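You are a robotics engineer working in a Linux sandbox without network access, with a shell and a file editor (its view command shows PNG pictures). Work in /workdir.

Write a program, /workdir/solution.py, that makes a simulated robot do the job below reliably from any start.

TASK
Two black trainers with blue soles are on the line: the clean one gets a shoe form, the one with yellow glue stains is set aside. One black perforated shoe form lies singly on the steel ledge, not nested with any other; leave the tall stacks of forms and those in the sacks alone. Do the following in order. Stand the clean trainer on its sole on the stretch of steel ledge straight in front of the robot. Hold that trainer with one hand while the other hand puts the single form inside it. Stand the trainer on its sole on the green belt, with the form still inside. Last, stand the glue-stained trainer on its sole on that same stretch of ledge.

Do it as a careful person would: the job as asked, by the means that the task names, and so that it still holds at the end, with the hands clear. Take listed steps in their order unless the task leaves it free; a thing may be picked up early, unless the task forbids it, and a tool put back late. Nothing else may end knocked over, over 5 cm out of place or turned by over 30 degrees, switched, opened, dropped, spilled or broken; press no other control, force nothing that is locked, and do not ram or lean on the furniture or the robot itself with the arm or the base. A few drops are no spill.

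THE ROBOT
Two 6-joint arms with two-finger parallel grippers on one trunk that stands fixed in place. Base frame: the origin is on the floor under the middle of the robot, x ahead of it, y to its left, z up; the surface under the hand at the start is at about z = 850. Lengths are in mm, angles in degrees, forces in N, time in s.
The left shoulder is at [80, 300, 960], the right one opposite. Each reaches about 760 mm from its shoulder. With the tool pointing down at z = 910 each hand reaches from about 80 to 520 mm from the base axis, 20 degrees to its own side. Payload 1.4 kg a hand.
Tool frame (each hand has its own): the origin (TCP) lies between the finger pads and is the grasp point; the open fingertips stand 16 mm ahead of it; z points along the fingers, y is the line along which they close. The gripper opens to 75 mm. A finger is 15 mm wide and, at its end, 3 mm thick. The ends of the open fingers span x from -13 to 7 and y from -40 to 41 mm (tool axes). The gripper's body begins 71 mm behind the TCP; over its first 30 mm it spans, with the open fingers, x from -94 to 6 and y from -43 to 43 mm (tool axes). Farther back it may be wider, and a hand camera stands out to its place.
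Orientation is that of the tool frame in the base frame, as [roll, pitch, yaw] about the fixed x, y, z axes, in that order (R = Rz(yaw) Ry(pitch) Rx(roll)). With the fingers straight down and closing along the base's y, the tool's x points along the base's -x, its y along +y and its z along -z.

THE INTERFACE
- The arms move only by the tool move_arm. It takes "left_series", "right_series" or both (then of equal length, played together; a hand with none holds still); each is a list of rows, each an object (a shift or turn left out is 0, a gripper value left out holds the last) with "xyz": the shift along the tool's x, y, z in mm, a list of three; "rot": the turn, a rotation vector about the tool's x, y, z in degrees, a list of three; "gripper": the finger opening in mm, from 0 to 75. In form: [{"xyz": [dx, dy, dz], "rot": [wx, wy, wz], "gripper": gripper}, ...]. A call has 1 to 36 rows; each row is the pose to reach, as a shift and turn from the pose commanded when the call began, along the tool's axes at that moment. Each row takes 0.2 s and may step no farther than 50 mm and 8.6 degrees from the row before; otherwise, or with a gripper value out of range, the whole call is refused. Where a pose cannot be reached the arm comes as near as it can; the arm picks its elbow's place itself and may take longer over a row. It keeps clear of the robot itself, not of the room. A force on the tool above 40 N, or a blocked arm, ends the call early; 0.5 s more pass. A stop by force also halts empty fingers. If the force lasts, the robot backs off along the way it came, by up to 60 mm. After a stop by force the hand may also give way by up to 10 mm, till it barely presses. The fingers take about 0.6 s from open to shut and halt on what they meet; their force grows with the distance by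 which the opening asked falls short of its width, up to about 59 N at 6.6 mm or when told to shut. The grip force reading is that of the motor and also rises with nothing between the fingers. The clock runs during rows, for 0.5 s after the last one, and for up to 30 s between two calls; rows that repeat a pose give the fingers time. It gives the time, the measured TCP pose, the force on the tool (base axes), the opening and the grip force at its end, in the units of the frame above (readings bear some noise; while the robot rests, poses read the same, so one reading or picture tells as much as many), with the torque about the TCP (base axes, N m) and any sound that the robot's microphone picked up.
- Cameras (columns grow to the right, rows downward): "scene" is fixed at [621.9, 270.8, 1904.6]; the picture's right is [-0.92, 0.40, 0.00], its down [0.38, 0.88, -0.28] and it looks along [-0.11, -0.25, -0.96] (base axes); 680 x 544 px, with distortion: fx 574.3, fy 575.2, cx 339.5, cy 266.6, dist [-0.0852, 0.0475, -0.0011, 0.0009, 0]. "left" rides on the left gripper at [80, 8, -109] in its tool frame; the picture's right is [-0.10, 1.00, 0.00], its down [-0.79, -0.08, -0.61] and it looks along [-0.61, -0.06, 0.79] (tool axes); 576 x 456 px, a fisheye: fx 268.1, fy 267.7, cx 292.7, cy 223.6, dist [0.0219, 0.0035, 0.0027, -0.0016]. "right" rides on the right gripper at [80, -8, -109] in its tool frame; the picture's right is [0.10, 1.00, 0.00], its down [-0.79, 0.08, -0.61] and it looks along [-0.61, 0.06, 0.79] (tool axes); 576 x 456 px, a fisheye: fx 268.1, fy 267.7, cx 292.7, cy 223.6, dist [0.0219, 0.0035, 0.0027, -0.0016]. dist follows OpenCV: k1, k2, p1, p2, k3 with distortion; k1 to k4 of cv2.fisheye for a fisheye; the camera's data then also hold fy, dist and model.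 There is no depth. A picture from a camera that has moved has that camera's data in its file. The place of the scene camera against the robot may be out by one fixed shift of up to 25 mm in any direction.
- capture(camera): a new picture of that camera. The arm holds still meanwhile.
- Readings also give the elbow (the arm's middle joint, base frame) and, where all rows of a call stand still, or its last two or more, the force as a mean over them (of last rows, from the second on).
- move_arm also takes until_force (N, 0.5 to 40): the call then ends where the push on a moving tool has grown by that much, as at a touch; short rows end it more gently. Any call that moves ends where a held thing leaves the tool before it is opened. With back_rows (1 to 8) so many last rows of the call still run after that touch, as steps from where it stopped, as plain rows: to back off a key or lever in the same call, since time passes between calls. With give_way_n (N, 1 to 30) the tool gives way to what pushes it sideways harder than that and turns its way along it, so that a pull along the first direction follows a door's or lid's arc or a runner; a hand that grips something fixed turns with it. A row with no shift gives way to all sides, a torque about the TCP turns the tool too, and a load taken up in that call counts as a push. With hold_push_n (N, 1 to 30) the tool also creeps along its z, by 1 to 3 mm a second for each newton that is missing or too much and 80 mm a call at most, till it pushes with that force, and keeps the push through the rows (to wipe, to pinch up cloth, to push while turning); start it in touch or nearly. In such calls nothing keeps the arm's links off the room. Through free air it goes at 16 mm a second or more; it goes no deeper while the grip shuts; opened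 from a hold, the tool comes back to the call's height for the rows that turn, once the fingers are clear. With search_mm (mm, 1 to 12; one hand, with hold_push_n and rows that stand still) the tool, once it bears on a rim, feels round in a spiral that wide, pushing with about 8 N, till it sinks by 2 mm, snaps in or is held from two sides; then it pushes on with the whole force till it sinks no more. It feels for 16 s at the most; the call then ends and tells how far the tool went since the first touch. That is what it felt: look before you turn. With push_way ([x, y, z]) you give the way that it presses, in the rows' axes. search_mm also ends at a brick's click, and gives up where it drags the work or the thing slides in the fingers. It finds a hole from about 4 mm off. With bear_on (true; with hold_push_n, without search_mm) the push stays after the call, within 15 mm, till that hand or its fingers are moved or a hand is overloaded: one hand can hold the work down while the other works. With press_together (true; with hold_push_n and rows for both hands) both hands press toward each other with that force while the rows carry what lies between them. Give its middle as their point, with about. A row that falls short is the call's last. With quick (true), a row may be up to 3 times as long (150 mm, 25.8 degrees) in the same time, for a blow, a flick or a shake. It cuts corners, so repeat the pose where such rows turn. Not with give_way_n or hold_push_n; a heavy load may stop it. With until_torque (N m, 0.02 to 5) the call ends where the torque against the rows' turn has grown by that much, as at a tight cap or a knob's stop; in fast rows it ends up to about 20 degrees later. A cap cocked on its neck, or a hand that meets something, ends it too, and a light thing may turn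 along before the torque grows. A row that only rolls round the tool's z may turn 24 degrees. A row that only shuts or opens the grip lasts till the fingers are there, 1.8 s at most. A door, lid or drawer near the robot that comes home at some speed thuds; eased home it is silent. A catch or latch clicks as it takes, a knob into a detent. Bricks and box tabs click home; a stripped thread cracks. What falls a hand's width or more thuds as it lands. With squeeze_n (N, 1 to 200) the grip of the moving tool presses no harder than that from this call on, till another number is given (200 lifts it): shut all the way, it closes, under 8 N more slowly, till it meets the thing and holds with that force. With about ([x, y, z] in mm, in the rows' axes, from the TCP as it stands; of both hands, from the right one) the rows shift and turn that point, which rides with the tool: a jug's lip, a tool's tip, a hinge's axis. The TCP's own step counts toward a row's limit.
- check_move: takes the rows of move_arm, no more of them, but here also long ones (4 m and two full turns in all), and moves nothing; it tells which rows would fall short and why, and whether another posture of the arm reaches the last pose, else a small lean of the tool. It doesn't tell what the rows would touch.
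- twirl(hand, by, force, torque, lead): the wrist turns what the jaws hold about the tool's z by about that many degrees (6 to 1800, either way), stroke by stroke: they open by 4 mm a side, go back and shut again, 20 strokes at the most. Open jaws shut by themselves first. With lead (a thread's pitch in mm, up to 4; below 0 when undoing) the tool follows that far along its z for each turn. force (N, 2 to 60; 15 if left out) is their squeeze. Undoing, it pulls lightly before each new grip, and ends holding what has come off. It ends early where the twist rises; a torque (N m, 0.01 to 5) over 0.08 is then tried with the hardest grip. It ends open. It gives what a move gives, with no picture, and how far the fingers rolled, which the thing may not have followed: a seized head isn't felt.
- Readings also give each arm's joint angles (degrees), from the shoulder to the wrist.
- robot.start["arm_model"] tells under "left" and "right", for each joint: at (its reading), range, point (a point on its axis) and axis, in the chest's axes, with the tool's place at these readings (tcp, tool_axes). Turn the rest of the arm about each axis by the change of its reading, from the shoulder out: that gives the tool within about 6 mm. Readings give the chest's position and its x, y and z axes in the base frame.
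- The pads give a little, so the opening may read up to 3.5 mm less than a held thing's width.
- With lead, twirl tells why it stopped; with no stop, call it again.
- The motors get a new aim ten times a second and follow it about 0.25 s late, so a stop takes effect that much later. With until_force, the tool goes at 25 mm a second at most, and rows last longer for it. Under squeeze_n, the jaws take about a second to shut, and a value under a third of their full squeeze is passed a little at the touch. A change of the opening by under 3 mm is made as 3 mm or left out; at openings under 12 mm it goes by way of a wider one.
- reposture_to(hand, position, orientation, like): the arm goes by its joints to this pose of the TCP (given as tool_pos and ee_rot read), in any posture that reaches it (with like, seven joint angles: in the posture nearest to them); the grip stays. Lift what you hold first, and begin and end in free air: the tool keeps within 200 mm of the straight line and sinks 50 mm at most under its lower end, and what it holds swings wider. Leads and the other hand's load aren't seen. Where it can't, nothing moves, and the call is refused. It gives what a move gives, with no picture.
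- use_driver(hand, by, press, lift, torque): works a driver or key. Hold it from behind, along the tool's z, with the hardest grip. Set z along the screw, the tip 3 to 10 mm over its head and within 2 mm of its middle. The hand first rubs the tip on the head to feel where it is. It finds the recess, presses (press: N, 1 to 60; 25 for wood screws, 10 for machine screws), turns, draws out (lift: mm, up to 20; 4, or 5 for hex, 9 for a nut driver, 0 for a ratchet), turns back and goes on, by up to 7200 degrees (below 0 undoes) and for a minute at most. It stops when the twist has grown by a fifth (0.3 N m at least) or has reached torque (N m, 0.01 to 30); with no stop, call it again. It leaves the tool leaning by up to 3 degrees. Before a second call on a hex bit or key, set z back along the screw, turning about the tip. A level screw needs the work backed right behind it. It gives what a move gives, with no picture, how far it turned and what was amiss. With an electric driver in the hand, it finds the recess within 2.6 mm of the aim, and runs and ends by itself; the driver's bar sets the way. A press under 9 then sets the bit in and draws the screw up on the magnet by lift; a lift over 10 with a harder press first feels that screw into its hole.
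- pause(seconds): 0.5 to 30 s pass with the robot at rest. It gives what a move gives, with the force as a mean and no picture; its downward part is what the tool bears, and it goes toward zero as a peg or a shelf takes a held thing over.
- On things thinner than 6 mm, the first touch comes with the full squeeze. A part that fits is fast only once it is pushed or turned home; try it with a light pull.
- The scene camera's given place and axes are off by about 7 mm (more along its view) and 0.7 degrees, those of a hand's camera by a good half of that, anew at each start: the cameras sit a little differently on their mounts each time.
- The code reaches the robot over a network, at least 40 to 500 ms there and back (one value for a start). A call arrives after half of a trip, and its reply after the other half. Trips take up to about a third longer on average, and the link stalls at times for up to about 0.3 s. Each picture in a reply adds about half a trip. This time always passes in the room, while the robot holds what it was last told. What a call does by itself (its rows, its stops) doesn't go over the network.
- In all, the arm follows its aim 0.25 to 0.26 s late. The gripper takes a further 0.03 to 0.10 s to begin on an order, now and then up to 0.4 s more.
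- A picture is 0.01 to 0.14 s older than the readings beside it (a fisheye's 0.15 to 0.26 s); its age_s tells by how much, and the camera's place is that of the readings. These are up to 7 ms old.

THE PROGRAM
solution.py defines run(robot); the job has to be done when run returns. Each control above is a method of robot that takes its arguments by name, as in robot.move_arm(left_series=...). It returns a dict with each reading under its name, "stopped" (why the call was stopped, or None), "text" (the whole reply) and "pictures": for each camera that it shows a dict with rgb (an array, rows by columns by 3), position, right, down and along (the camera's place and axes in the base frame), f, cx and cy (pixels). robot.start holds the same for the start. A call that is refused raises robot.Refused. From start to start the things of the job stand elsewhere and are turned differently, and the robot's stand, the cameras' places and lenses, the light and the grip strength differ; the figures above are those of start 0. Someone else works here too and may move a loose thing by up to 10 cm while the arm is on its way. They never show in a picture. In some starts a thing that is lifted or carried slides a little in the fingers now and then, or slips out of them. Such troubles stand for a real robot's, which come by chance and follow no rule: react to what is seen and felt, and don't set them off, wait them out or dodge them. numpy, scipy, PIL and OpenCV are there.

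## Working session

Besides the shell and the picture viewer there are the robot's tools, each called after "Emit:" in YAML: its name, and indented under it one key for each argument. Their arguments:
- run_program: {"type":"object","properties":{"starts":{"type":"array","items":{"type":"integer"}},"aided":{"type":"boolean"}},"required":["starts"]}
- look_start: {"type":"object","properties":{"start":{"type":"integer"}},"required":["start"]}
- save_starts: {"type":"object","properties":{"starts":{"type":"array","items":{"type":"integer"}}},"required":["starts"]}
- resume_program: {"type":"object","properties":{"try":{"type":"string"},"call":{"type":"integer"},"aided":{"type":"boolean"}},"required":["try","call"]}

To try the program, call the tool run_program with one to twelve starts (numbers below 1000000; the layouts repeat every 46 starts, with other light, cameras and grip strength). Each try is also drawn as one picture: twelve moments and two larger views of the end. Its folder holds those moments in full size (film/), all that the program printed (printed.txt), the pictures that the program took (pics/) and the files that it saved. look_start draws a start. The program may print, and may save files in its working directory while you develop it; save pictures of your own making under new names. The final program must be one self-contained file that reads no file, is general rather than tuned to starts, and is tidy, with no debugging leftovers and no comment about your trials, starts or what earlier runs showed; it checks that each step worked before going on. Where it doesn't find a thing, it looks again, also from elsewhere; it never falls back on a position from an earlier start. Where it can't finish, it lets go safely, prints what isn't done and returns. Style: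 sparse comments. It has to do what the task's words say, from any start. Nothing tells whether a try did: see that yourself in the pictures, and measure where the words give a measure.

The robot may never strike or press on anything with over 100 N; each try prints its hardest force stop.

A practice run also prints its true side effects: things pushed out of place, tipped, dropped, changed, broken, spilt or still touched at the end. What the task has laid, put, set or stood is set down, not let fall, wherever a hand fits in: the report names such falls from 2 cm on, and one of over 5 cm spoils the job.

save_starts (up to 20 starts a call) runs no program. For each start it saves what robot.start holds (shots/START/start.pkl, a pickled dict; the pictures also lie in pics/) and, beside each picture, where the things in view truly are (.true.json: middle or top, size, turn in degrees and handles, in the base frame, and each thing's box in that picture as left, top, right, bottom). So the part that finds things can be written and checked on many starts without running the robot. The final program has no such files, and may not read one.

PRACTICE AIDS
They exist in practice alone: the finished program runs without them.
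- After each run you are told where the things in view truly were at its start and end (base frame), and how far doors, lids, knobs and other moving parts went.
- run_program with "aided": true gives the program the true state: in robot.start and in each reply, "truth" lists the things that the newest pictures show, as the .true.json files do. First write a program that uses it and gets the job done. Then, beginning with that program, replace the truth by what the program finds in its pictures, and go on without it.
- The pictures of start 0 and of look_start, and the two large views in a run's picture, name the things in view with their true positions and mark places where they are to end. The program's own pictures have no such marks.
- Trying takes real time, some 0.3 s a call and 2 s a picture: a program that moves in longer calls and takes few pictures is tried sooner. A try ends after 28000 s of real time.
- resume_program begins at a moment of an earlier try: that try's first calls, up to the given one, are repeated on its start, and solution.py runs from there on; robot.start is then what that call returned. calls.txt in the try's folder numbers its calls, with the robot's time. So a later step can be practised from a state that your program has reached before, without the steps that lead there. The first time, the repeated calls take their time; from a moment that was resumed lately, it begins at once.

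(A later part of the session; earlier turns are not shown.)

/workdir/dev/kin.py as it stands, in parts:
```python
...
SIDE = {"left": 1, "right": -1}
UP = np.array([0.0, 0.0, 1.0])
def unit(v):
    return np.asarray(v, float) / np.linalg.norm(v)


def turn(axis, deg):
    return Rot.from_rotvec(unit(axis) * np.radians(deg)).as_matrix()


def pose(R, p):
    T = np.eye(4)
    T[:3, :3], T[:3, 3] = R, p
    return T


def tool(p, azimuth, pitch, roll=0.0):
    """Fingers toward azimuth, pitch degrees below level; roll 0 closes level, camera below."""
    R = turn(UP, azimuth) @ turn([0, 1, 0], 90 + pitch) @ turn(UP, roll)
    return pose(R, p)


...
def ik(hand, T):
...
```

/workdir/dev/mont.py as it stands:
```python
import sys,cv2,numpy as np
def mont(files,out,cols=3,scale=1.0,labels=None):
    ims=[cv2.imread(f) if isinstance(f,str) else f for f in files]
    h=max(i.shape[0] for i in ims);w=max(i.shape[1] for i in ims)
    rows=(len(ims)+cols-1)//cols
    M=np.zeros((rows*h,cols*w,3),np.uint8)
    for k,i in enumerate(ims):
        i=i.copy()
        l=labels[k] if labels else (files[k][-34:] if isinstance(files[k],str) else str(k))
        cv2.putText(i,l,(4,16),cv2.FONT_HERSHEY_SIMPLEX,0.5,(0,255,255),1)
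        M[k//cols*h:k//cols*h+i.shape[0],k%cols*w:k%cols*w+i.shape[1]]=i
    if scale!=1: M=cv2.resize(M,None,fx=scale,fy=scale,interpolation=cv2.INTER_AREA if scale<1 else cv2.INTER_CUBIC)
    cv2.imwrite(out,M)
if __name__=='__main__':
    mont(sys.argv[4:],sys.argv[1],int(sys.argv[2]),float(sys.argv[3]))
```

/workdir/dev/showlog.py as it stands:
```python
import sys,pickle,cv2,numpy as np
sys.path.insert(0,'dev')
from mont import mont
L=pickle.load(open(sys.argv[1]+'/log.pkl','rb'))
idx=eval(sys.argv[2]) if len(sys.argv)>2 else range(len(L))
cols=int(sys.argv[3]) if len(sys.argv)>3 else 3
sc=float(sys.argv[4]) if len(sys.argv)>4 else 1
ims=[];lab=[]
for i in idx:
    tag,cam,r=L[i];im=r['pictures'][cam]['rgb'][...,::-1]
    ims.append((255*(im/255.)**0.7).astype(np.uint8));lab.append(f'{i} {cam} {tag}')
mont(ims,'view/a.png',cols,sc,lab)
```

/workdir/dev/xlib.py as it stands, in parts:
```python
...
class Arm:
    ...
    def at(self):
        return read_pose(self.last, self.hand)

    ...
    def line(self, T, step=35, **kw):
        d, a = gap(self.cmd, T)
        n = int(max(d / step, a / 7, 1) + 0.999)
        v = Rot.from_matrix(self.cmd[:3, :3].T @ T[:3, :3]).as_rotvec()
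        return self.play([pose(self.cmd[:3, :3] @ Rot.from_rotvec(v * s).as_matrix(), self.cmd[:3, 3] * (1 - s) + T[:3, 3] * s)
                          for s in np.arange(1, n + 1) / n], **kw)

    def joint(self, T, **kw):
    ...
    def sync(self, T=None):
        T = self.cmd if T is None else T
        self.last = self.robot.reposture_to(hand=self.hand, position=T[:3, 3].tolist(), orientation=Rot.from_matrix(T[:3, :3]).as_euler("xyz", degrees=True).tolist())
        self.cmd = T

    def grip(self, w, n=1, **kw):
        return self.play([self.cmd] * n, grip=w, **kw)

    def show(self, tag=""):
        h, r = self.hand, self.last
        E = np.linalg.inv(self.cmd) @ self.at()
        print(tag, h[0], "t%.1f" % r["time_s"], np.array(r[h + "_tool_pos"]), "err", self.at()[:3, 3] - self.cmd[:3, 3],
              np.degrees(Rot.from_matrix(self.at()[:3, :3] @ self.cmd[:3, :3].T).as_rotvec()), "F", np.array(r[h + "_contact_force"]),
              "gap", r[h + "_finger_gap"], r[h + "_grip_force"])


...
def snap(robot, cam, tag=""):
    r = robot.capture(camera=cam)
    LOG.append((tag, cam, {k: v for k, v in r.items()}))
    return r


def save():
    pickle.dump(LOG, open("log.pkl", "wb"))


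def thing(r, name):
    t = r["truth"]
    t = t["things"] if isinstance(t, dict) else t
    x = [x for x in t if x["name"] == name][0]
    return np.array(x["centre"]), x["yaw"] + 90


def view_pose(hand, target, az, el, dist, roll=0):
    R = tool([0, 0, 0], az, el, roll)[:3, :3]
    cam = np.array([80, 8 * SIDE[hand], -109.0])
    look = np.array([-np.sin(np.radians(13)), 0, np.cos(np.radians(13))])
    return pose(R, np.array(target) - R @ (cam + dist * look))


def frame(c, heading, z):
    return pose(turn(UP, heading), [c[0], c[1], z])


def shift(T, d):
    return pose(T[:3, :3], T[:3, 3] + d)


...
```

View /workdir/view/a.png

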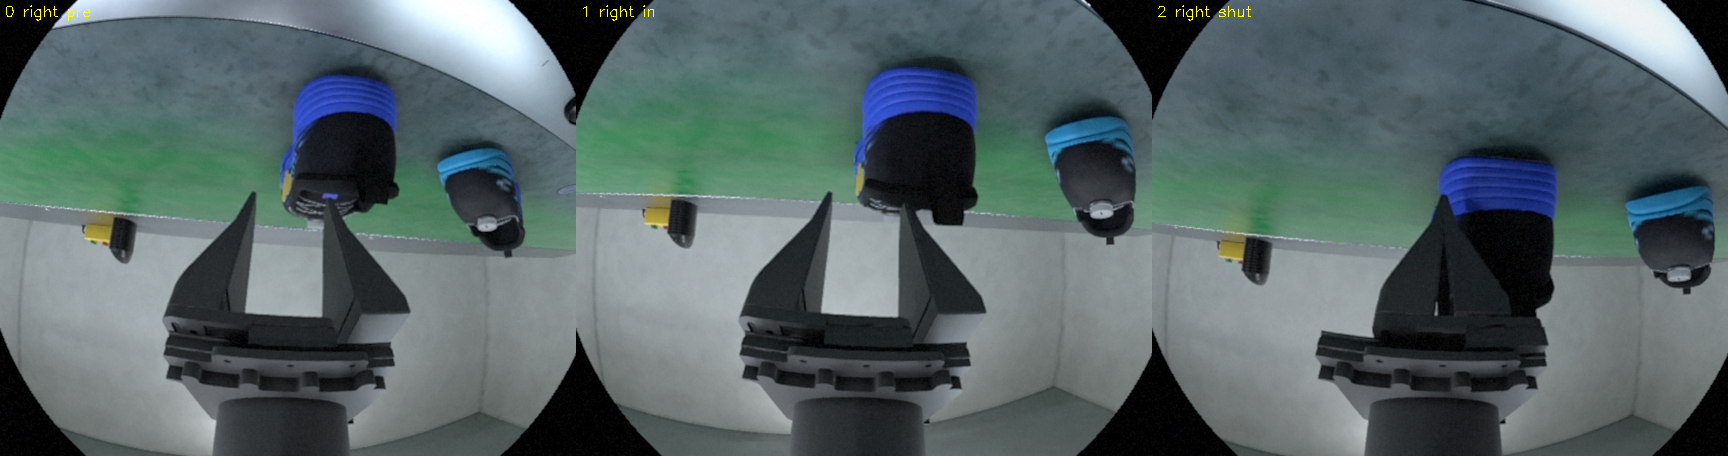

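View /workdir/runs/006_start19/film.png

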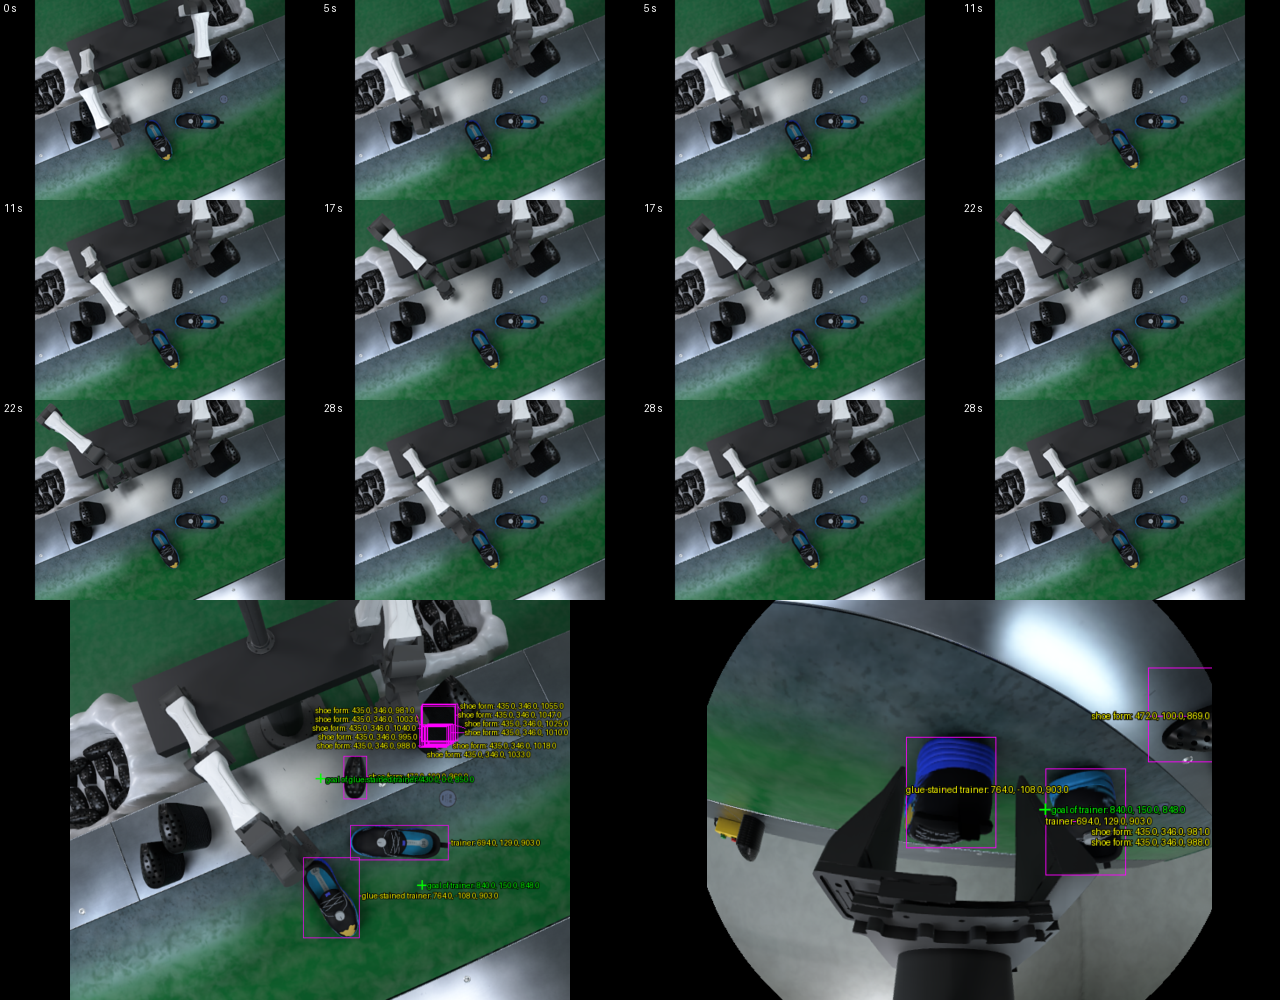

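```bash
cd /workdir; python3 - <<'E'
import pickle
L=pickle.load(open('runs/006_start19/log.pkl','rb'))
for tag,cam,r in L[:5]:
    print(tag,[(x['name'],x.get('centre'),x.get('yaw'),x.get('tilt'),x.get('turned_to')) for x in r['truth'] if 'glue' in x['name']],[x for x in r['truth'] if 'tongue' in x['name'] or 'dial' in x['name']])
E
```

```text
pre [('glue-stained trainer', [704.0, -124.0, 903.0], -84.0, 0, None)] [{'name': 'shoe tongue', 'centre': [708.0, -123.0, 915.0], 'handles': [[683.0, -125.0, 911.0]], 'moves': 'turns', 'axis': [-0.1, 0.99, 0.0], 'pivot': [730.0, -121.0, 922.0], 'now': -21.4, 'shut_open': [-62.0, 60.0]}]
in [('glue-stained trainer', [764.0, -108.0, 903.0], -82.0, 0, None)] [{'name': 'shoe tongue', 'centre': [767.0, -107.0, 915.0], 'handles': [[743.0, -110.0, 911.0]], 'moves': 'turns', 'axis': [-0.14, 0.99, 0.0], 'pivot': [790.0, -104.0, 922.0], 'now': -21.3, 'shut_open': [-62.0, 60.0]}]
shut [('glue-stained trainer', [764.0, -108.0, 903.0], -82.0, 0, None)] [{'name': 'shoe tongue', 'centre': [768.0, -107.0, 915.0], 'handles': [[743.0, -110.0, 911.0]], 'moves': 'turns', 'axis': [-0.14, 0.99, 0.0], 'pivot': [790.0, -104.0, 922.0], 'now': -21.3, 'shut_open': [-62.0, 60.0]}]
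lift [('glue-stained trainer', [764.0, -108.0, 903.0], -82.0, 0, None)] []
placed [('glue-stained trainer', [764.0, -108.0, 903.0], -82.0, 0, None)] []
```

```bash
cd /workdir
python3 - <<'E'
s=open('dev/xlib.py').read()
s=s.replace('''    def grip(self''','''    def settle(self, T, tol=2.5, n=3):
        for _ in range(n):
            e = T[:3, 3] - self.at()[:3, 3]
            if np.linalg.norm(e) < tol or np.linalg.norm(self.cmd[:3, 3] + e - T[:3, 3]) > 30:
                break
            self.line(pose(T[:3, :3], self.cmd[:3, 3] + e))

    def grip(self''')
open('dev/xlib.py','w').write(s)
E
cat > dev/x2.py <<'E'


def run(robot):
    R = Arm(robot, "right")
    R.line(tool([480, -290, 990], 0, 65)); R.sync()
    g, h = thing(robot.start, "glue-stained trainer")
    S = frame(g, h, 848)
    G = tool([-48, -36, 60], 0, 48)
    R.joint(shift(S @ G, [-10, 0, 60]), grip=40); R.show("pre")
    g, h = thing(snap(robot, "right", "pre"), "glue-stained trainer"); print(g, h)
    S = frame(g, h, 848)
    R.line(S @ G, step=12); R.show("in"); R.settle(S @ G); R.show("in")
    print(thing(snap(robot, "right", "in"), "glue-stained trainer"))
    R.grip(0); R.show("shut")
    print(thing(snap(robot, "right", "shut"), "glue-stained trainer"))
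    R.line(shift(S @ G, [-20, 0, 60]), step=15); R.show("lift")
    print([x for x in snap(robot, "right", "lift")["truth"] if "glue" in x["name"]])
    S2 = frame([430, -110], 10, 850)
    R.joint(shift(S2 @ G, [0, 0, 40])); R.show("over")
    print([x for x in snap(robot, "right", "over")["truth"] if "glue" in x["name"]])
    for z in (20, 10, 5, 0, -5, -10):
        R.line(shift(S2 @ G, [0, 0, z]), step=10); R.show(f"down {z}")
    R.line(R.at())
    R.grip(35); R.show("open")
    R.line(shift(R.cmd, [0, 0, 80]), step=20)
    R.grip(75)
    r = snap(robot, "scene", "placed")
    g, h = thing(r, "glue-stained trainer"); print(g, h)
    for el in (85, 70, 50, 30):
        for az in (-20, 10, 40, 70, 100)[::1 if el in (85, 50) else -1]:
            T = view_pose("right", g + [-20, 0, 10], az, el, 215 if el > 60 else 240)
            q, m, l = ik("right", T)
            if m < 3 or l < 3 or q[0] < -2:
                print("skip", az, el); continue
            R.joint(T)
            snap(robot, "right", f"{az} {el}")
    R.joint(view_pose("right", g, 20, 60, 240))
    save()
E
cat dev/kin.py dev/xlib.py dev/x2.py > solution.py
```

```text
(no output)
```

Emit:
run_program:
  starts: [19]
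  aided: true

```text
start 19: the program ran to its end; ended at 43 s after 47 calls; force stops 0; side effects: none; picture: runs/007_start19/film.png
truly, at the start (base frame, mm): trainer middle [694.0, 129.0, 903.0], turned 154.0 degrees; steel ledge top [430.0, 0.0, 850.0], turned -90.0 degrees; shoe form middle [472.0, 100.0, 869.0], turned -116.0 degrees; green belt top [840.0, 150.0, 848.0], turned -90.0 degrees; glue-stained trainer middle [704.0, -124.0, 903.0], turned -84.0 degrees; shoe form middle [427.0, -395.0, 869.0], turned -100.0 degrees; shoe form middle [427.0, -395.0, 877.0], turned -100.0 degrees; shoe form middle [427.0, -395.0, 884.0], turned -100.0 degrees; shoe form middle [427.0, -395.0, 892.0], turned -100.0 degrees; shoe form middle [427.0, -395.0, 899.0], turned -100.0 degrees; shoe form middle [427.0, -395.0, 906.0], turned -100.0 degrees; shoe form middle [427.0, -395.0, 914.0], turned -100.0 degrees; shoe form middle [427.0, -395.0, 921.0], turned -100.0 degrees; shoe form middle [436.0, 346.0, 884.0], turned -78.0 degrees; shoe form middle [436.0, 346.0, 892.0], turned -78.0 degrees; shoe form middle [436.0, 346.0, 877.0], turned -78.0 degrees
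truly, at the end (base frame, mm): trainer middle [694.0, 129.0, 903.0], turned 154.0 degrees; steel ledge top [430.0, 0.0, 850.0], turned -90.0 degrees; shoe form middle [472.0, 100.0, 869.0], turned -116.0 degrees; green belt top [840.0, 150.0, 848.0], turned -90.0 degrees; glue-stained trainer middle [429.0, -110.0, 905.0], turned -79.0 degrees; shoe tongue middle [432.0, -108.0, 918.0], turned to -20.1 degrees (shut -62.0, open 60.0); lacing dial middle [477.0, -100.0, 931.0], turned to 0.0 degrees (shut 0.0, open 180.0); shoe form middle [436.0, 346.0, 884.0], turned -78.0 degrees; shoe form middle [436.0, 346.0, 892.0], turned -78.0 degrees; shoe form middle [436.0, 346.0, 877.0], turned -78.0 degrees; shoe form middle [436.0, 346.0, 899.0], turned -78.0 degrees; shoe form middle [436.0, 346.0, 869.0], turned -78.0 degrees; shoe form middle [436.0, 346.0, 906.0], turned -78.0 degrees; shoe form middle [436.0, 346.0, 914.0], turned -78.0 degrees; shoe form middle [436.0, 346.0, 921.0], turned -78.0 degrees; shoe form middle [436.0, 346.0, 929.0], turned -78.0 degrees
truly, parts that move: shoe tongue turns from -62 (shut) to 60 (open) degrees: -21.4 at the start, -21.4 to -20.1 on the way, -20.1 at the end; lacing dial turns from 0 (shut) to 180 (open) degrees: 0 at the start, 0 to 0 on the way, 0 at the end
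pre r t4.1 [ 647.9 -165.   975.7] err [-2.1 -0.2  7.7] [ 0.3 -0.5  0.5] F [-0.8 -0.7  0. ] gap 40.0 0.0
[ 704. -124.  903.] 6.0
in r t6.0 [ 659.3 -162.9  918.3] err [-0.7  1.9 10.3] [ 0.3 -0.7  0.3] F [2.7 0.9 2.6] gap 40.0 0.2
in r t6.8 [ 659.8 -164.2  907.3] err [-1.   2.5  9.6] [ 0.3 -0.7  0.3] F [2.9 1.6 2.2] gap 40.0 0.1
(array([ 704., -124.,  903.]), 6.0)
shut r t8.0 [ 660.3 -165.6  907.2] err [-0.5  1.1  9.5] [ 0.  -0.8 -0.1] F [-4.1 -0.5  1.1] gap 5.7 57.0
(array([ 704., -128.,  907.]), 6.0)
lift r t9.7 [ 630.3 -170.   935.2] err [ -9.7  -5.2 -32.8] [-1.5  4.8  0.1] F [ 5.2  1.4 -4.5] gap 5.7 57.0
[{'name': 'glue-stained trainer', 'centre': [675.0, -135.0, 928.0], 'size': [96.0, 261.0, 111.0], 'yaw': -84.0, 'tilt': 7, 'foot_top_z': [856.0, 999.0]}]
over r t12.0 [ 379.8 -158.7  936.5] err [ -9.2  -4.9 -13.5] [-2.1  3.8  0.4] F [5.3 3.1 0.3] gap 5.7 57.1
[{'name': 'glue-stained trainer', 'centre': [421.0, -117.0, 932.0], 'size': [96.0, 261.0, 111.0], 'yaw': -80.0, 'tilt': 6, 'foot_top_z': [863.0, 1001.0]}]
down 20 r t13.1 [ 380.7 -157.5  923.7] err [-8.3 -3.7 -6.3] [-1.5  2.5  0.4] F [ 0.3 -1.  -0.3] gap 5.7 56.2
down 10 r t13.8 [ 380.5 -158.2  914. ] err [-8.5 -4.4 -6. ] [-1.6  2.6  0.3] F [ 0.5 -0.3  0.4] gap 5.7 57.4
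down 5 r t14.6 [ 382.9 -157.4  912.1] err [-6.1 -3.6 -2.9] [-1.2  1.7  0.3] F [-0.8  0.2  1.1] gap 5.7 56.9
down 0 r t15.3 [ 384.9 -155.8  910.6] err [-4.1 -2.   0.6] [-0.9  1.1  0.2] F [-1.4 -1.1  3.2] gap 5.7 56.9
down -5 r t16.1 [ 386.9 -155.4  908.9] err [-2.1 -1.6  3.9] [-0.5  0.4  0.2] F [-2.2  0.1  3.8] gap 5.7 56.9
down -10 r t16.9 [ 388.5 -154.7  907.4] err [-0.5 -0.9  7.4] [-0.3 -0.3  0.2] F [-1.9 -1.4  5.9] gap 5.7 56.7
open r t18.6 [ 388.8 -154.7  908.2] err [0.3 0.  0.8] [-0.1 -0.   0. ] F [ 0.6 -0.1 -0.1] gap 34.6 0.1
[ 429. -110.  905.] 11.0
skip -20 85
skip 10 85
skip 40 85
skip 70 85
skip 100 85
skip 100 70
skip 100 50
skip 100 30
skip 70 30
```

```bash
cd /workdir; python3 dev/showlog.py runs/007_start19 "[0,2,3,6,7,8,9,10,12]" 3 1; python3 dev/sfm.py runs/007_start19 "L[5:]"
```

```text
tracks 217
median err 0.23861554542028807 obs per cam [ 67 101 101  92  73  84  79  62  24  54  44]
plane [0.4 0. ] 860.046748810734 50 71
70 70 [ 27.2  19.3  71.9  73.2  13.2 -40.7] dp [-2.8 -0.7  1.2] rot base [ 0.4  1.5 -0.8] tool [-1.2  0.1  1.3]
40 70 [ 28.8  19.   73.6  68.4   4.1 -10.6] dp [-3.3 -1.1  0.9] rot base [0.3 2.1 0.7] tool [-1.7  1.5 -0.1]
10 70 [30.4 19.4 72.4 69.3 -6.6 19.2] dp [-3.8  0.3  0.9] rot base [0.6 1.9 0.3] tool [-1.   1.8  0.1]
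-20 70 [ 31.5  24.1  65.1  77.9 -15.4  49.5] dp [-4.1  1.8  0.8] rot base [0.9 2.  0.3] tool [-0.3  2.2 -0.2]
-20 50 [ 47.    9.2  87.4  65.9 -35.9  60.8] dp [ 0.1  0.2 -4.5] rot base [-0.   2.9 -0.3] tool [ 0.9  2.7 -0.4]
10 50 [ 39.1  -7.6 106.6  45.3 -18.5  23.2] dp [-2.7  3.1 -5.5] rot base [-0.5  1.6  0.7] tool [-0.3  1.7 -0.7]
40 50 [ 24.4 -11.2 110.4  42.1   9.7 -11.8] dp [-3.1  2.9 -2.4] rot base [0.2 1.9 0.5] tool [-1.3  1.3  0.5]
70 50 [ 12.6  -0.2  98.4  57.   32.6 -49.8] dp [-3.1  3.9  0.7] rot base [0.8 1.2 0.1] tool [-1.1 -0.4  0.8]
40 30 [ 17.  -33.8 141.5  14.6  19.8 -12.1] dp [-1.5  4.4 -6.2] rot base [-0.3  1.5  1.6] tool [-1.7  1.4 -0.2]
10 30 [ 49.9 -27.8 138.4  16.5 -33.5  22.6] dp [ 2.6  1.  -9.6] rot base [-1.5  1.2  1.9] tool [-1.   1.5 -2. ]
-20 30 [ 61.5   3.9 106.9  54.8 -58.7  73.5] dp [ 3.5 -0.8 -9.1] rot base [-1.3  2.1  0.4] tool [ 0.6  1.6 -1.8]
```

View /workdir/view/a.png

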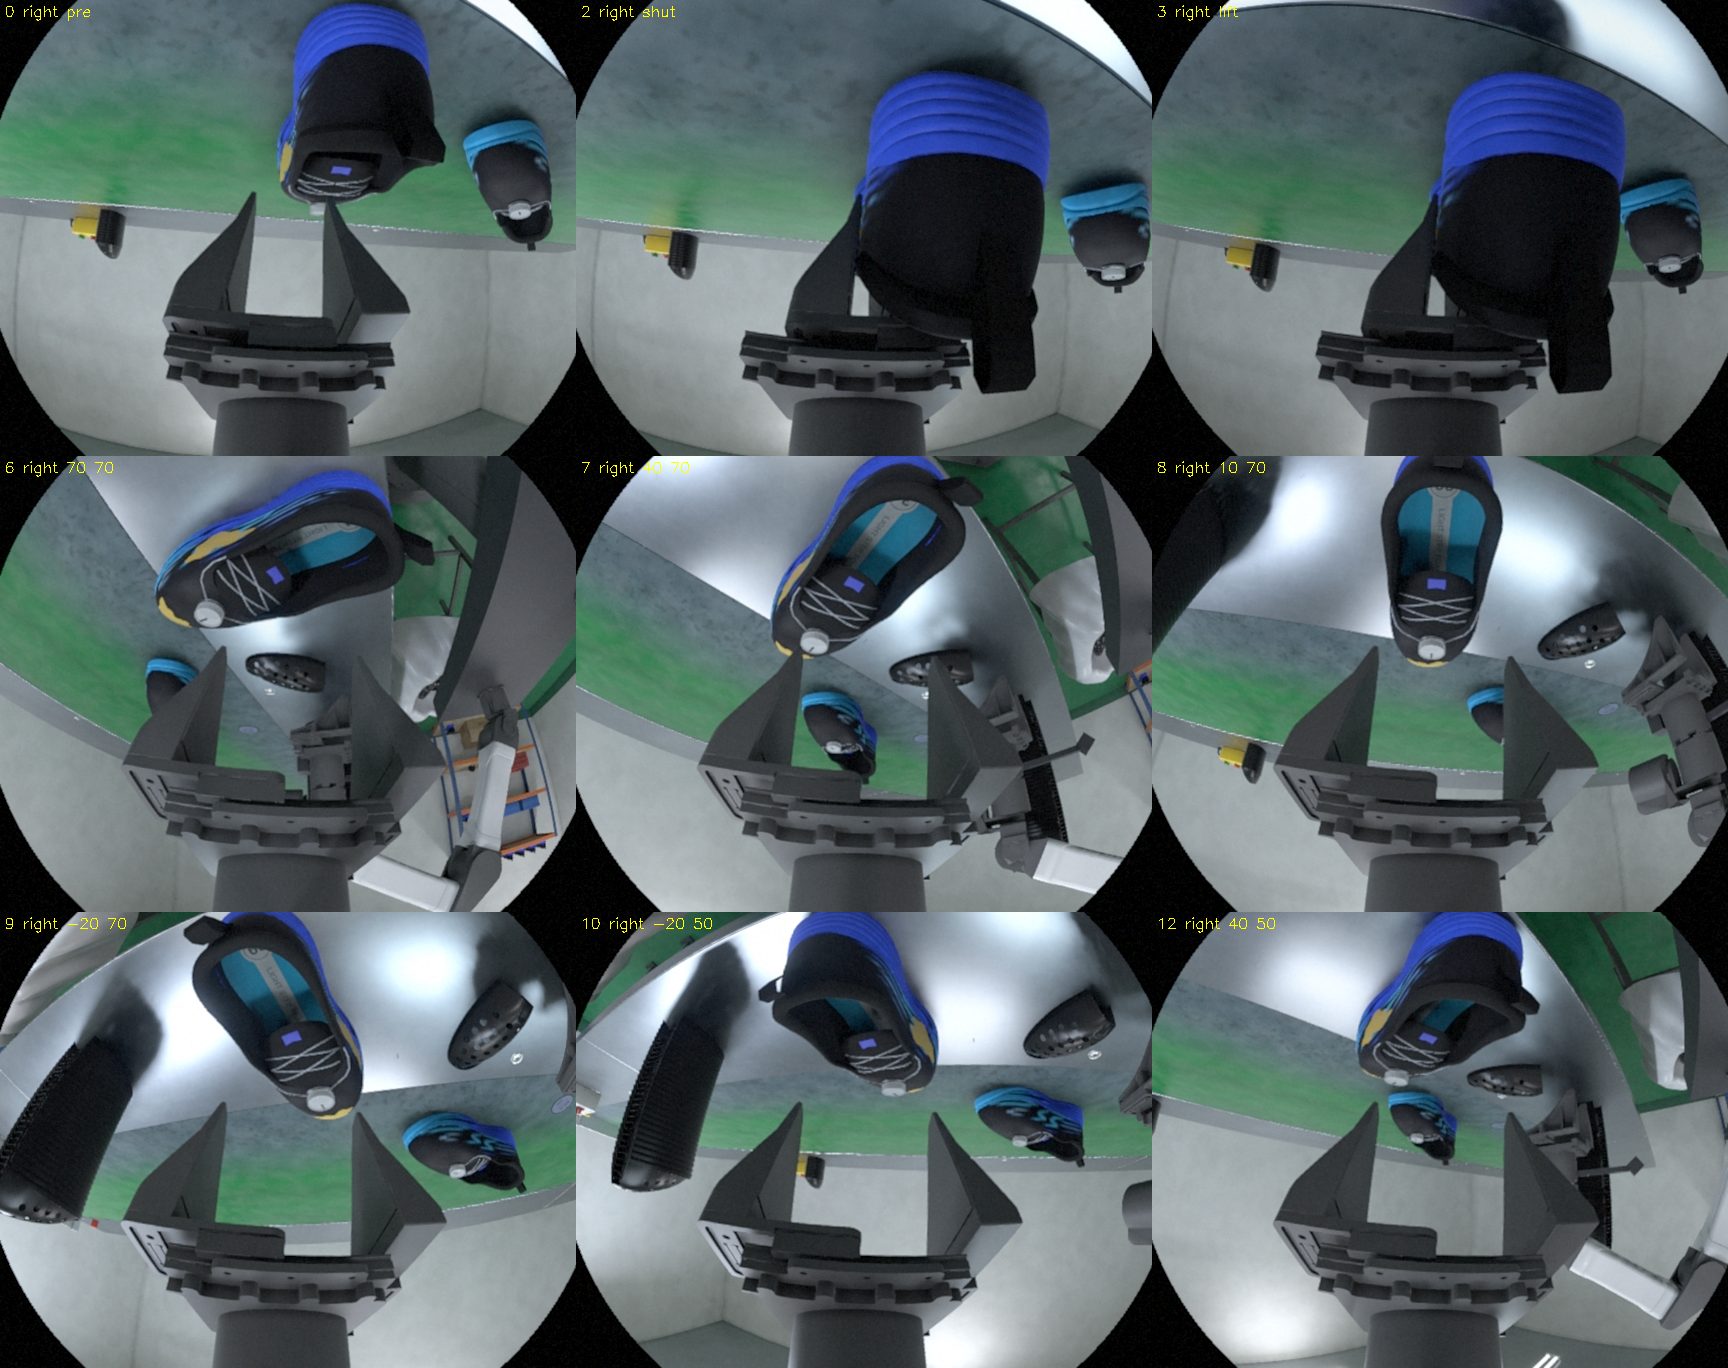

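```bash
cd /workdir
cat > dev/vis.py <<'E'
import cv2
from scipy.interpolate import CubicSpline

BLACK, BLUE, WHITE, MIXED, HIDDEN = 1, 2, 3, 4, 5


class Camera:
    def __init__(self, pic):
        self.rgb = pic["rgb"]
        self.f = np.array([pic["f"], pic.get("fy", pic["f"])])
        self.c = np.array([pic["cx"], pic["cy"]])
        self.k = np.array(pic.get("dist", np.zeros(5)), float)
        self.fisheye = pic.get("model") == "fisheye"
        axes = np.array([pic["right"], pic["down"], pic["along"]], float).T
        self.T = pose(Rot.from_matrix(axes).as_matrix(), pic["position"])
        self.img = cv2.GaussianBlur(self.rgb.astype(np.float32), (0, 0), 0.7)
        self.blind = np.zeros(self.rgb.shape[:2], np.uint8)
        if self.fisheye:
            y, x = np.indices(self.blind.shape)
            self.blind[np.hypot(x - self.c[0], y - self.c[1]) > 1.12 * self.f[0]] = 1

    def pixels(self, X):
        k = self.k
        if self.fisheye:
            r = np.hypot(X[..., 0], X[..., 1]) + 1e-9
            a = np.minimum(np.arctan2(r, X[..., 2]), 1.7)
            s = a * a
            n = X[..., :2] * (a * (1 + s * (k[0] + s * (k[1] + s * (k[2] + s * k[3])))) / r)[..., None]
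        else:
            x, y = X[..., 0] / X[..., 2], X[..., 1] / X[..., 2]
            s = x * x + y * y
            m = 1 + s * (k[0] + s * (k[1] + s * k[4]))
            n = np.stack([x * m + 2 * k[2] * x * y + k[3] * (s + 2 * x * x),
                          y * m + k[2] * (s + 2 * y * y) + 2 * k[3] * x * y], -1)
        return n * self.f + self.c

    def project(self, P):
        return self.pixels(place(inv(self.T), P))

    def ray(self, uv):
        uv = np.asarray(uv, float).reshape(-1, 1, 2)
        K = np.array([[self.f[0], 0, self.c[0]], [0, self.f[1], self.c[1]], [0, 0, 1]])
        n = (cv2.fisheye.undistortPoints if self.fisheye else cv2.undistortPoints)(uv, K, self.k)[:, 0]
        return np.c_[n, np.ones(len(n))] @ self.T[:3, :3].T

    def on_plane(self, uv, z):
        d = self.ray(uv)
        return self.T[:3, 3] + d * ((z - self.T[2, 3]) / d[:, 2:])


def inv(T):
    return pose(T[:3, :3].T, -T[:3, :3].T @ T[:3, 3])


def place(T, P):
    return np.asarray(P) @ T[:3, :3].T + T[:3, 3]


def sample(img, uv):
    uv = uv.astype(np.float32)
    return cv2.remap(img, uv[..., 0], uv[..., 1], cv2.INTER_LINEAR, borderMode=cv2.BORDER_REPLICATE)


def cues(rgb):
    r, g, b = rgb[..., 0], rgb[..., 1], rgb[..., 2]
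    return {BLACK: -np.log(np.maximum(np.maximum(r, g), b) + 12),
            BLUE: 2 * (b - 0.6 * r - 0.4 * g) / (b + 0.6 * r + 0.4 * g + 30),
            WHITE: np.log(np.minimum(np.minimum(r, g), b) + 12)}


class Mesh:
    """Quads between closed rings of points, each quad with a colour class."""

    def __init__(self, parts):
        points, quads, labels, self.part = [], [], [], []
        for n, (rings, label) in enumerate(parts):
            rings = np.asarray(rings, float)
            i = np.arange(rings[..., 0].size).reshape(rings.shape[:2]) + sum(map(len, points))
            j = np.roll(i, -1, 1)
            quads.append(np.stack([i[:-1], i[1:], j[1:], j[:-1]], -1).reshape(-1, 4))
            labels.append(np.broadcast_to(label, i[:-1].shape).ravel())
            points.append(rings.reshape(-1, 3))
        self.points, self.quads, self.labels = map(np.concatenate, (points, quads, labels))
        sides = {}
        for f, quad in enumerate(self.quads):
            for a, b in zip(quad, np.roll(quad, -1)):
                sides.setdefault((min(a, b), max(a, b)), []).append(f)
        self.edges = np.array(list(sides))
        self.sides = np.array([(f[0], f[-1]) for f in sides.values()])

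    def draw(self, cam, T):
        """Face numbers (from 1) as the camera sees the mesh at T, in the camera's frame."""
        X = place(T, self.points)
        uv, Q = cam.pixels(X), X[self.quads]
        mid = Q.mean(1)
        front = np.einsum("ij,ij->i", np.cross(Q[:, 2] - Q[:, 0], Q[:, 3] - Q[:, 1]), mid) < 0
        depth = np.linalg.norm(mid, axis=1)
        faces = np.zeros(cam.rgb.shape[:2], np.uint16)
        corners = np.round(uv * 16).astype(np.int32)[self.quads]
        for f in np.argsort(-depth):
            if front[f] and mid[f, 2] > 0:
                cv2.fillConvexPoly(faces, corners[f], int(f) + 1, shift=4)
        return faces, uv, front, depth

    def outline(self, cam, T):
        """Visible edges between colour classes: edge, picture normal, cue, sign and length."""
        faces, uv, front, depth = self.draw(cam, T)
        a, b = self.sides.T
        e = np.flatnonzero((front[a] != front[b]) | (front[a] & ((a == b) | (self.labels[a] != self.labels[b]))))
        face = np.where(front[a[e]], a[e], b[e])
        p, q = uv[self.edges[e, 0]], uv[self.edges[e, 1]]
        mid, length = (p + q) / 2, np.linalg.norm(p - q, axis=1)
        normal = (p - q)[:, ::-1] * [1, -1] / (length[:, None] + 1e-9)
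        normal *= np.sign(np.einsum("ij,ij->i", mid - uv[self.quads[face]].mean(1), normal))[:, None]
        label = np.r_[0, self.labels][faces]
        label[cam.blind > 0] = HIDDEN
        size = np.array(faces.shape[::-1])
        at = lambda img, s: img[tuple(np.clip(np.round(mid + s * normal), 0, size - 1).astype(int).T[::-1])]
        inner, outer = self.labels[face], at(label, 2.2)
        seen = (np.abs(np.r_[0, depth][at(faces, -0.5)] - depth[face]) < 25) & (at(label, -1.5) == inner)
        seen &= (outer != inner) & (outer < MIXED) & (inner < MIXED) & (at(label, 4) != HIDDEN)
        seen &= (mid > 4).all(1) & (mid < size - 5).all(1) & (length > 0.3)
        cue = np.maximum(inner, outer)
        return e[seen], normal[seen], cue[seen], np.where(cue == inner, 1, -1)[seen], length[seen]


def find_edges(cam, mid, normal, cue, sign, reach):
    """Distance along each normal to the nearest strong edge of the right kind, and its strength."""
    s = np.arange(-reach - 2, reach + 2.1, 0.5)
    line = mid[:, None] + s[:, None] * normal[:, None]
    side = normal[:, None, ::-1] * [1, -1]
    rgb = sum(sample(cam.img, line + t * side) for t in (-1, 0, 1)) / 3
    c = cues(rgb)
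    c = np.choose(cue[:, None] - 1, [c[BLACK], c[BLUE], c[WHITE]]) * sign[:, None]
    gate = np.clip((c[:, :-8] - c[:, 8:]) / 0.35, 0, 1)
    slope = np.linalg.norm(rgb[:, 2:-6] - rgb[:, 6:-2], axis=2)
    s = s[4:-4]
    peak = (slope >= np.roll(slope, 1, 1)) & (slope > np.roll(slope, -1, 1))
    peak[:, [0, -1]] = False
    strength = peak * gate * np.minimum(slope / 25, 1)
    k = np.clip(np.argmax(strength * (1 + slope / 200) * np.exp(-(s / reach) ** 2), 1), 1, len(s) - 2)
    i = np.arange(len(k))
    a, b, c = slope[i, k - 1], slope[i, k], slope[i, k + 1]
    return s[k] + 0.25 * np.clip((c - a) / np.maximum(2 * b - a - c, 1e-6), -1, 1), strength[i, k]


def refine(cam, mesh, model, x, sigma, reaches=(8, 6, 4, 3, 2.5, 2.5), centre=None):
    """Fits x so that the mesh at model(x) lies on the picture's edges. Returns x and the share that fits."""
    x, sigma = np.array(x, float), np.asarray(sigma, float)
    centre = np.zeros_like(x) if centre is None else centre
    share = 0.0
    for reach in reaches:
        e, normal, cue, sign, length = mesh.outline(cam, model(x))
        if len(e) < 12:
            return x, 0.0
        P = mesh.points[mesh.edges[e]].mean(1)
        offset = lambda v: np.einsum("ij,ij->i", cam.pixels(place(model(v), P)), normal)
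        found, strength = find_edges(cam, cam.pixels(place(model(x), P)), normal, cue, sign, reach)
        target = offset(x) + found
        weight = np.minimum(length, 12) / 12
        for _ in range(3):
            r = target - offset(x)
            J = np.stack([(offset(x + d) - target + r) / 0.05 for d in np.eye(len(x)) * 0.05], 1)
            w = weight * strength / (1 + (r / (0.3 * reach)) ** 2) / (0.25 * reach)
            x += np.linalg.solve(J.T * w @ J + np.diag(sigma ** -2.0), J.T @ (w * r) - (x - centre) / sigma**2)
        share = np.average((np.abs(target - offset(x)) < 1.6) & (strength > 0.25), weights=length)
    return x, share


def ring(half, n=3):
    """A smooth closed ring from its left half, given from the heel to the toe."""
    half = np.asarray(half, float)
    loop = np.r_[half, half[-2::-1] * [1, -1, 1]]
    return CubicSpline(np.arange(len(loop)), loop, bc_type="periodic")(np.arange(0, len(loop) - 1 - 1e-6, 1 / n))


def circle(r, z, n=12):
    a = np.arange(n) * -2 * np.pi / n
    return np.c_[r * np.cos(a), r * np.sin(a), np.full(n, z)]


def trainer_mesh(table):
    rings = np.array([ring(np.transpose(r)) for r in table])
    floor = lambda r: r * [1, 0, 1]
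    x = (rings[2, :, 0] + np.roll(rings[2, :, 0], -1)) / 2
    label = np.full((len(rings) + 1, len(x)), BLACK)
    label[:3] = label[-1] = BLUE
    label[3, (x > -103) & (x < 112)] = MIXED
    dial = np.array([circle(r, z) for r, z in ((12.5, -5), (12.5, 5), (0, 5))]) @ turn([0, 1, 0], 8).T + [48.8, 0, 81]
    tongue = ring([(-24, 0, 56), (-20, 16, 55), (-8, 28, 56), (10, 29, 63), (27, 19, 70), (32, 0, 74)], 2)
    tab = [[(x - 2, y, z), (x + 2, y, z + 1), (x + 2, -y, z + 1), (x - 2, -y, z)]
           for x, y, z in ((-119, 7, 82), (-128, 7, 108), (-128, 0, 109))]
    return Mesh([([floor(rings[0]), *rings, floor(rings[-1])], label), (dial, WHITE), ([tongue, floor(tongue)], BLACK), (tab, BLACK)])


def form_mesh(table):
    rings = [ring(np.transpose(r)) for r in table]
    return Mesh([([rings[0] * [1, 0, 1], *rings, rings[-1] * [1, 0, 1]], BLACK)])
E
cat > dev/shape0.py <<'E'
import numpy as np
TR=np.array([
 [[-124,-119,-106,-85,-55,-20,15,50,85,108,121,125],[0,20,34,40,38,34,40,45,41,29,15,0],[2,1,0,0,0,0,0,0,3,8,11,12]],
 [[-128,-123,-109,-85,-55,-20,15,50,85,111,125,130],[0,21,36,43,41,37,43,48,44,32,17,0],[13,12,11,11,11,11,11,11,12,16,19,20]],
 [[-122,-117,-105,-85,-55,-20,15,50,85,108,121,125],[0,19,33,39,39,38,41,44,40,29,15,0],[35,35,34,33,30,27,24,22,22,25,27,28]],
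 [[-119,-115,-103,-85,-55,-20,15,48,78,97,107,110],[0,18,31,38,39,39,40,39,33,23,12,0],[60,60,58,56,55,54,53,50,47,46,46,46]],
 [[-117,-113,-102,-85,-58,-28,3,32,56,69,75,77],[0,17,30,37,38,38,37,33,26,18,9,0],[85,83,76,70,66,67,66,64,64,65,66,66]],
 [[-120,-116,-104,-86,-60,-32,-5,14,26,33,37,38],[0,18,32,39,41,40,37,32,25,17,9,0],[92,90,83,77,72,73,73,71,73,75,76,76]],
 [[-114,-111,-101,-85,-60,-32,-5,12,22,28,31,32],[0,16,28,34,36,36,34,29,22,15,8,0],[97,95,88,82,77,78,76,72,73,75,76,76]],
 [[-109,-106,-98,-84,-60,-32,-5,10,20,26,29,30],[0,14,24,29,31,31,31,27,20,14,7,0],[92,90,83,77,72,73,73,69,70,72,73,73]],
 [[-115,-111,-100,-85,-60,-32,-5,10,20,26,29,30],[0,16,28,34,34,33,35,34,28,18,9,0],[32,32,31,30,28,26,24,23,22,22,22,22]],
],float)
FM=np.array([
 [[-62.5,-62.5,-61,-45,-20,10,35,52,60,62.5],[0,12,22,27,33,34,30,21,11,0],[0]*10],
 [[-62.5,-62.5,-61,-45,-20,10,35,52,60,62.5],[0,12,22,27,33,34,30,21,11,0],[5]*10],
 [[-62.5,-62.5,-61,-45,-22,4,25,37,42,43],[0,9,17,21,26,26,22,15,8,0],[22,22,22,23,23,21,18,17,17,17]],
 [[-62,-62,-60,-48,-32,-14,0,7,10,11],[0,4,8,11,14,14,12,8,4,0],[35,34,33,35,35,33,31,31,31,31]],
 [[-50,-50,-49,-45,-38,-30,-24,-21,-20,-19],[0,1,2,3,4,4,3,2,1,0],[37,37,37,38,39,39,38,38,38,38]],
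],float)
E
cat > dev/env.py <<'E'
import sys,pickle,json,glob
sys.path.insert(0,'/workdir/dev')
exec(open('/workdir/dev/kin.py').read()+open('/workdir/dev/vis.py').read())
from mont import mont
np.set_printoptions(precision=1,suppress=True,linewidth=170)
def frame(c, heading, z): return pose(turn(UP, heading), [c[0], c[1], z])
def mount(h):
    s=SIDE[h];r=np.array([-0.097*s,0.995,-0.001]);a=unit([-0.609,-0.060*s,0.791]);r=unit(r-a*(r@a))
    return pose(np.c_[r,np.cross(a,r),a],[80,7.8*s,-109.4])
def small(v): return pose(Rot.from_rotvec(np.radians(v[:3])).as_matrix(),v[3:])
def overlay(cam,items,s=2,crop=None,g=0.6):
    im=cv2.resize((255*(cam.rgb[...,::-1]/255.)**g).astype(np.uint8),None,fx=s,fy=s,interpolation=cv2.INTER_CUBIC)
    pts=[]
    for mesh,T in items:
        e,n,cue,sg,l=mesh.outline(cam,T);uv=(cam.pixels(place(T,mesh.points))+0.5)*s-0.5;pts.append(uv)
        for (a,b),c in zip(mesh.edges[e],cue): cv2.line(im,tuple(np.int32(uv[a]*16)),tuple(np.int32(uv[b]*16)),{1:(0,0,255),2:(0,255,255),3:(255,0,255)}[c],1,cv2.LINE_AA,4)
    if crop:
        uv=np.concatenate(pts);c=(np.clip(uv.min(0),0,2000)+np.minimum(uv.max(0),im.shape[1::-1]))/2;im=cv2.getRectSubPix(im,crop,tuple(map(float,c)))
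    return im
E
cat > dev/t_fit.py <<'E'
exec(open('dev/env.py').read())
from shape0 import *
import time
M=trainer_mesh(TR);F=form_mesh(FM)
L=pickle.load(open('runs/007_start19/log.pkl','rb'));L2=pickle.load(open('runs/004_start38/log.pkl','rb'))
ims=[]
for l,S,m in [(L[i],frame([429,-110],11,850),M) for i in (6,8,10,12)]+[(L2[i],frame([670,-266],95,848),M) for i in (1,9)]+[(L2[i],frame([463,-62],265,850),F) for i in (13,15,21)]:
    cam=Camera(l[2]['pictures'][l[1]]);T0=inv(cam.T)@S
    model=lambda x:T0@small(x)
    t=time.time();x,sh=refine(cam,m,model,np.zeros(6),[4,4,4,15,15,15],(20,16,12,8,6,4,3,3));print(x,sh,time.time()-t)
    ims.append(overlay(cam,[(m,model(x))],2,(600,440)))
mont(ims,'view/a.png',3,1)
E
python3 dev/t_fit.py
```

```text
[-5.5 -0.   1.3 16.5  2.8  4.7] 0.5931594697776104 0.03146862983703613
[  0.1 -10.4  -0.8   7.    2.1  10.3] 0.39739162270105155 0.028970003128051758
[ 1.3  0.6 -1.8 15.3  4.  13.3] 0.6090383909165754 0.028954267501831055
[-2.5  0.9  0.7 15.7 -1.3 10.6] 0.6852854446945676 0.032256126403808594
[ 1.3 -1.7 -0.3  7.1  5.  -7.6] 0.626780308093512 0.02852797508239746
[  0.9  -0.4  -0.1   0.   -7.8 -12.9] 0.6767504838026424 0.028438806533813477
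[-4.  -1.3 -3.1  4.8 -5.3 -0.9] 0.8527507875783743 0.02254033088684082
[ -3.7   0.5  -2.1   6.6 -10.3  -6.2] 0.8871407323197651 0.023314237594604492
[-1.8  0.5  0.1  4.8  5.  -4.8] 0.985387560094859 0.022824764251708984
```

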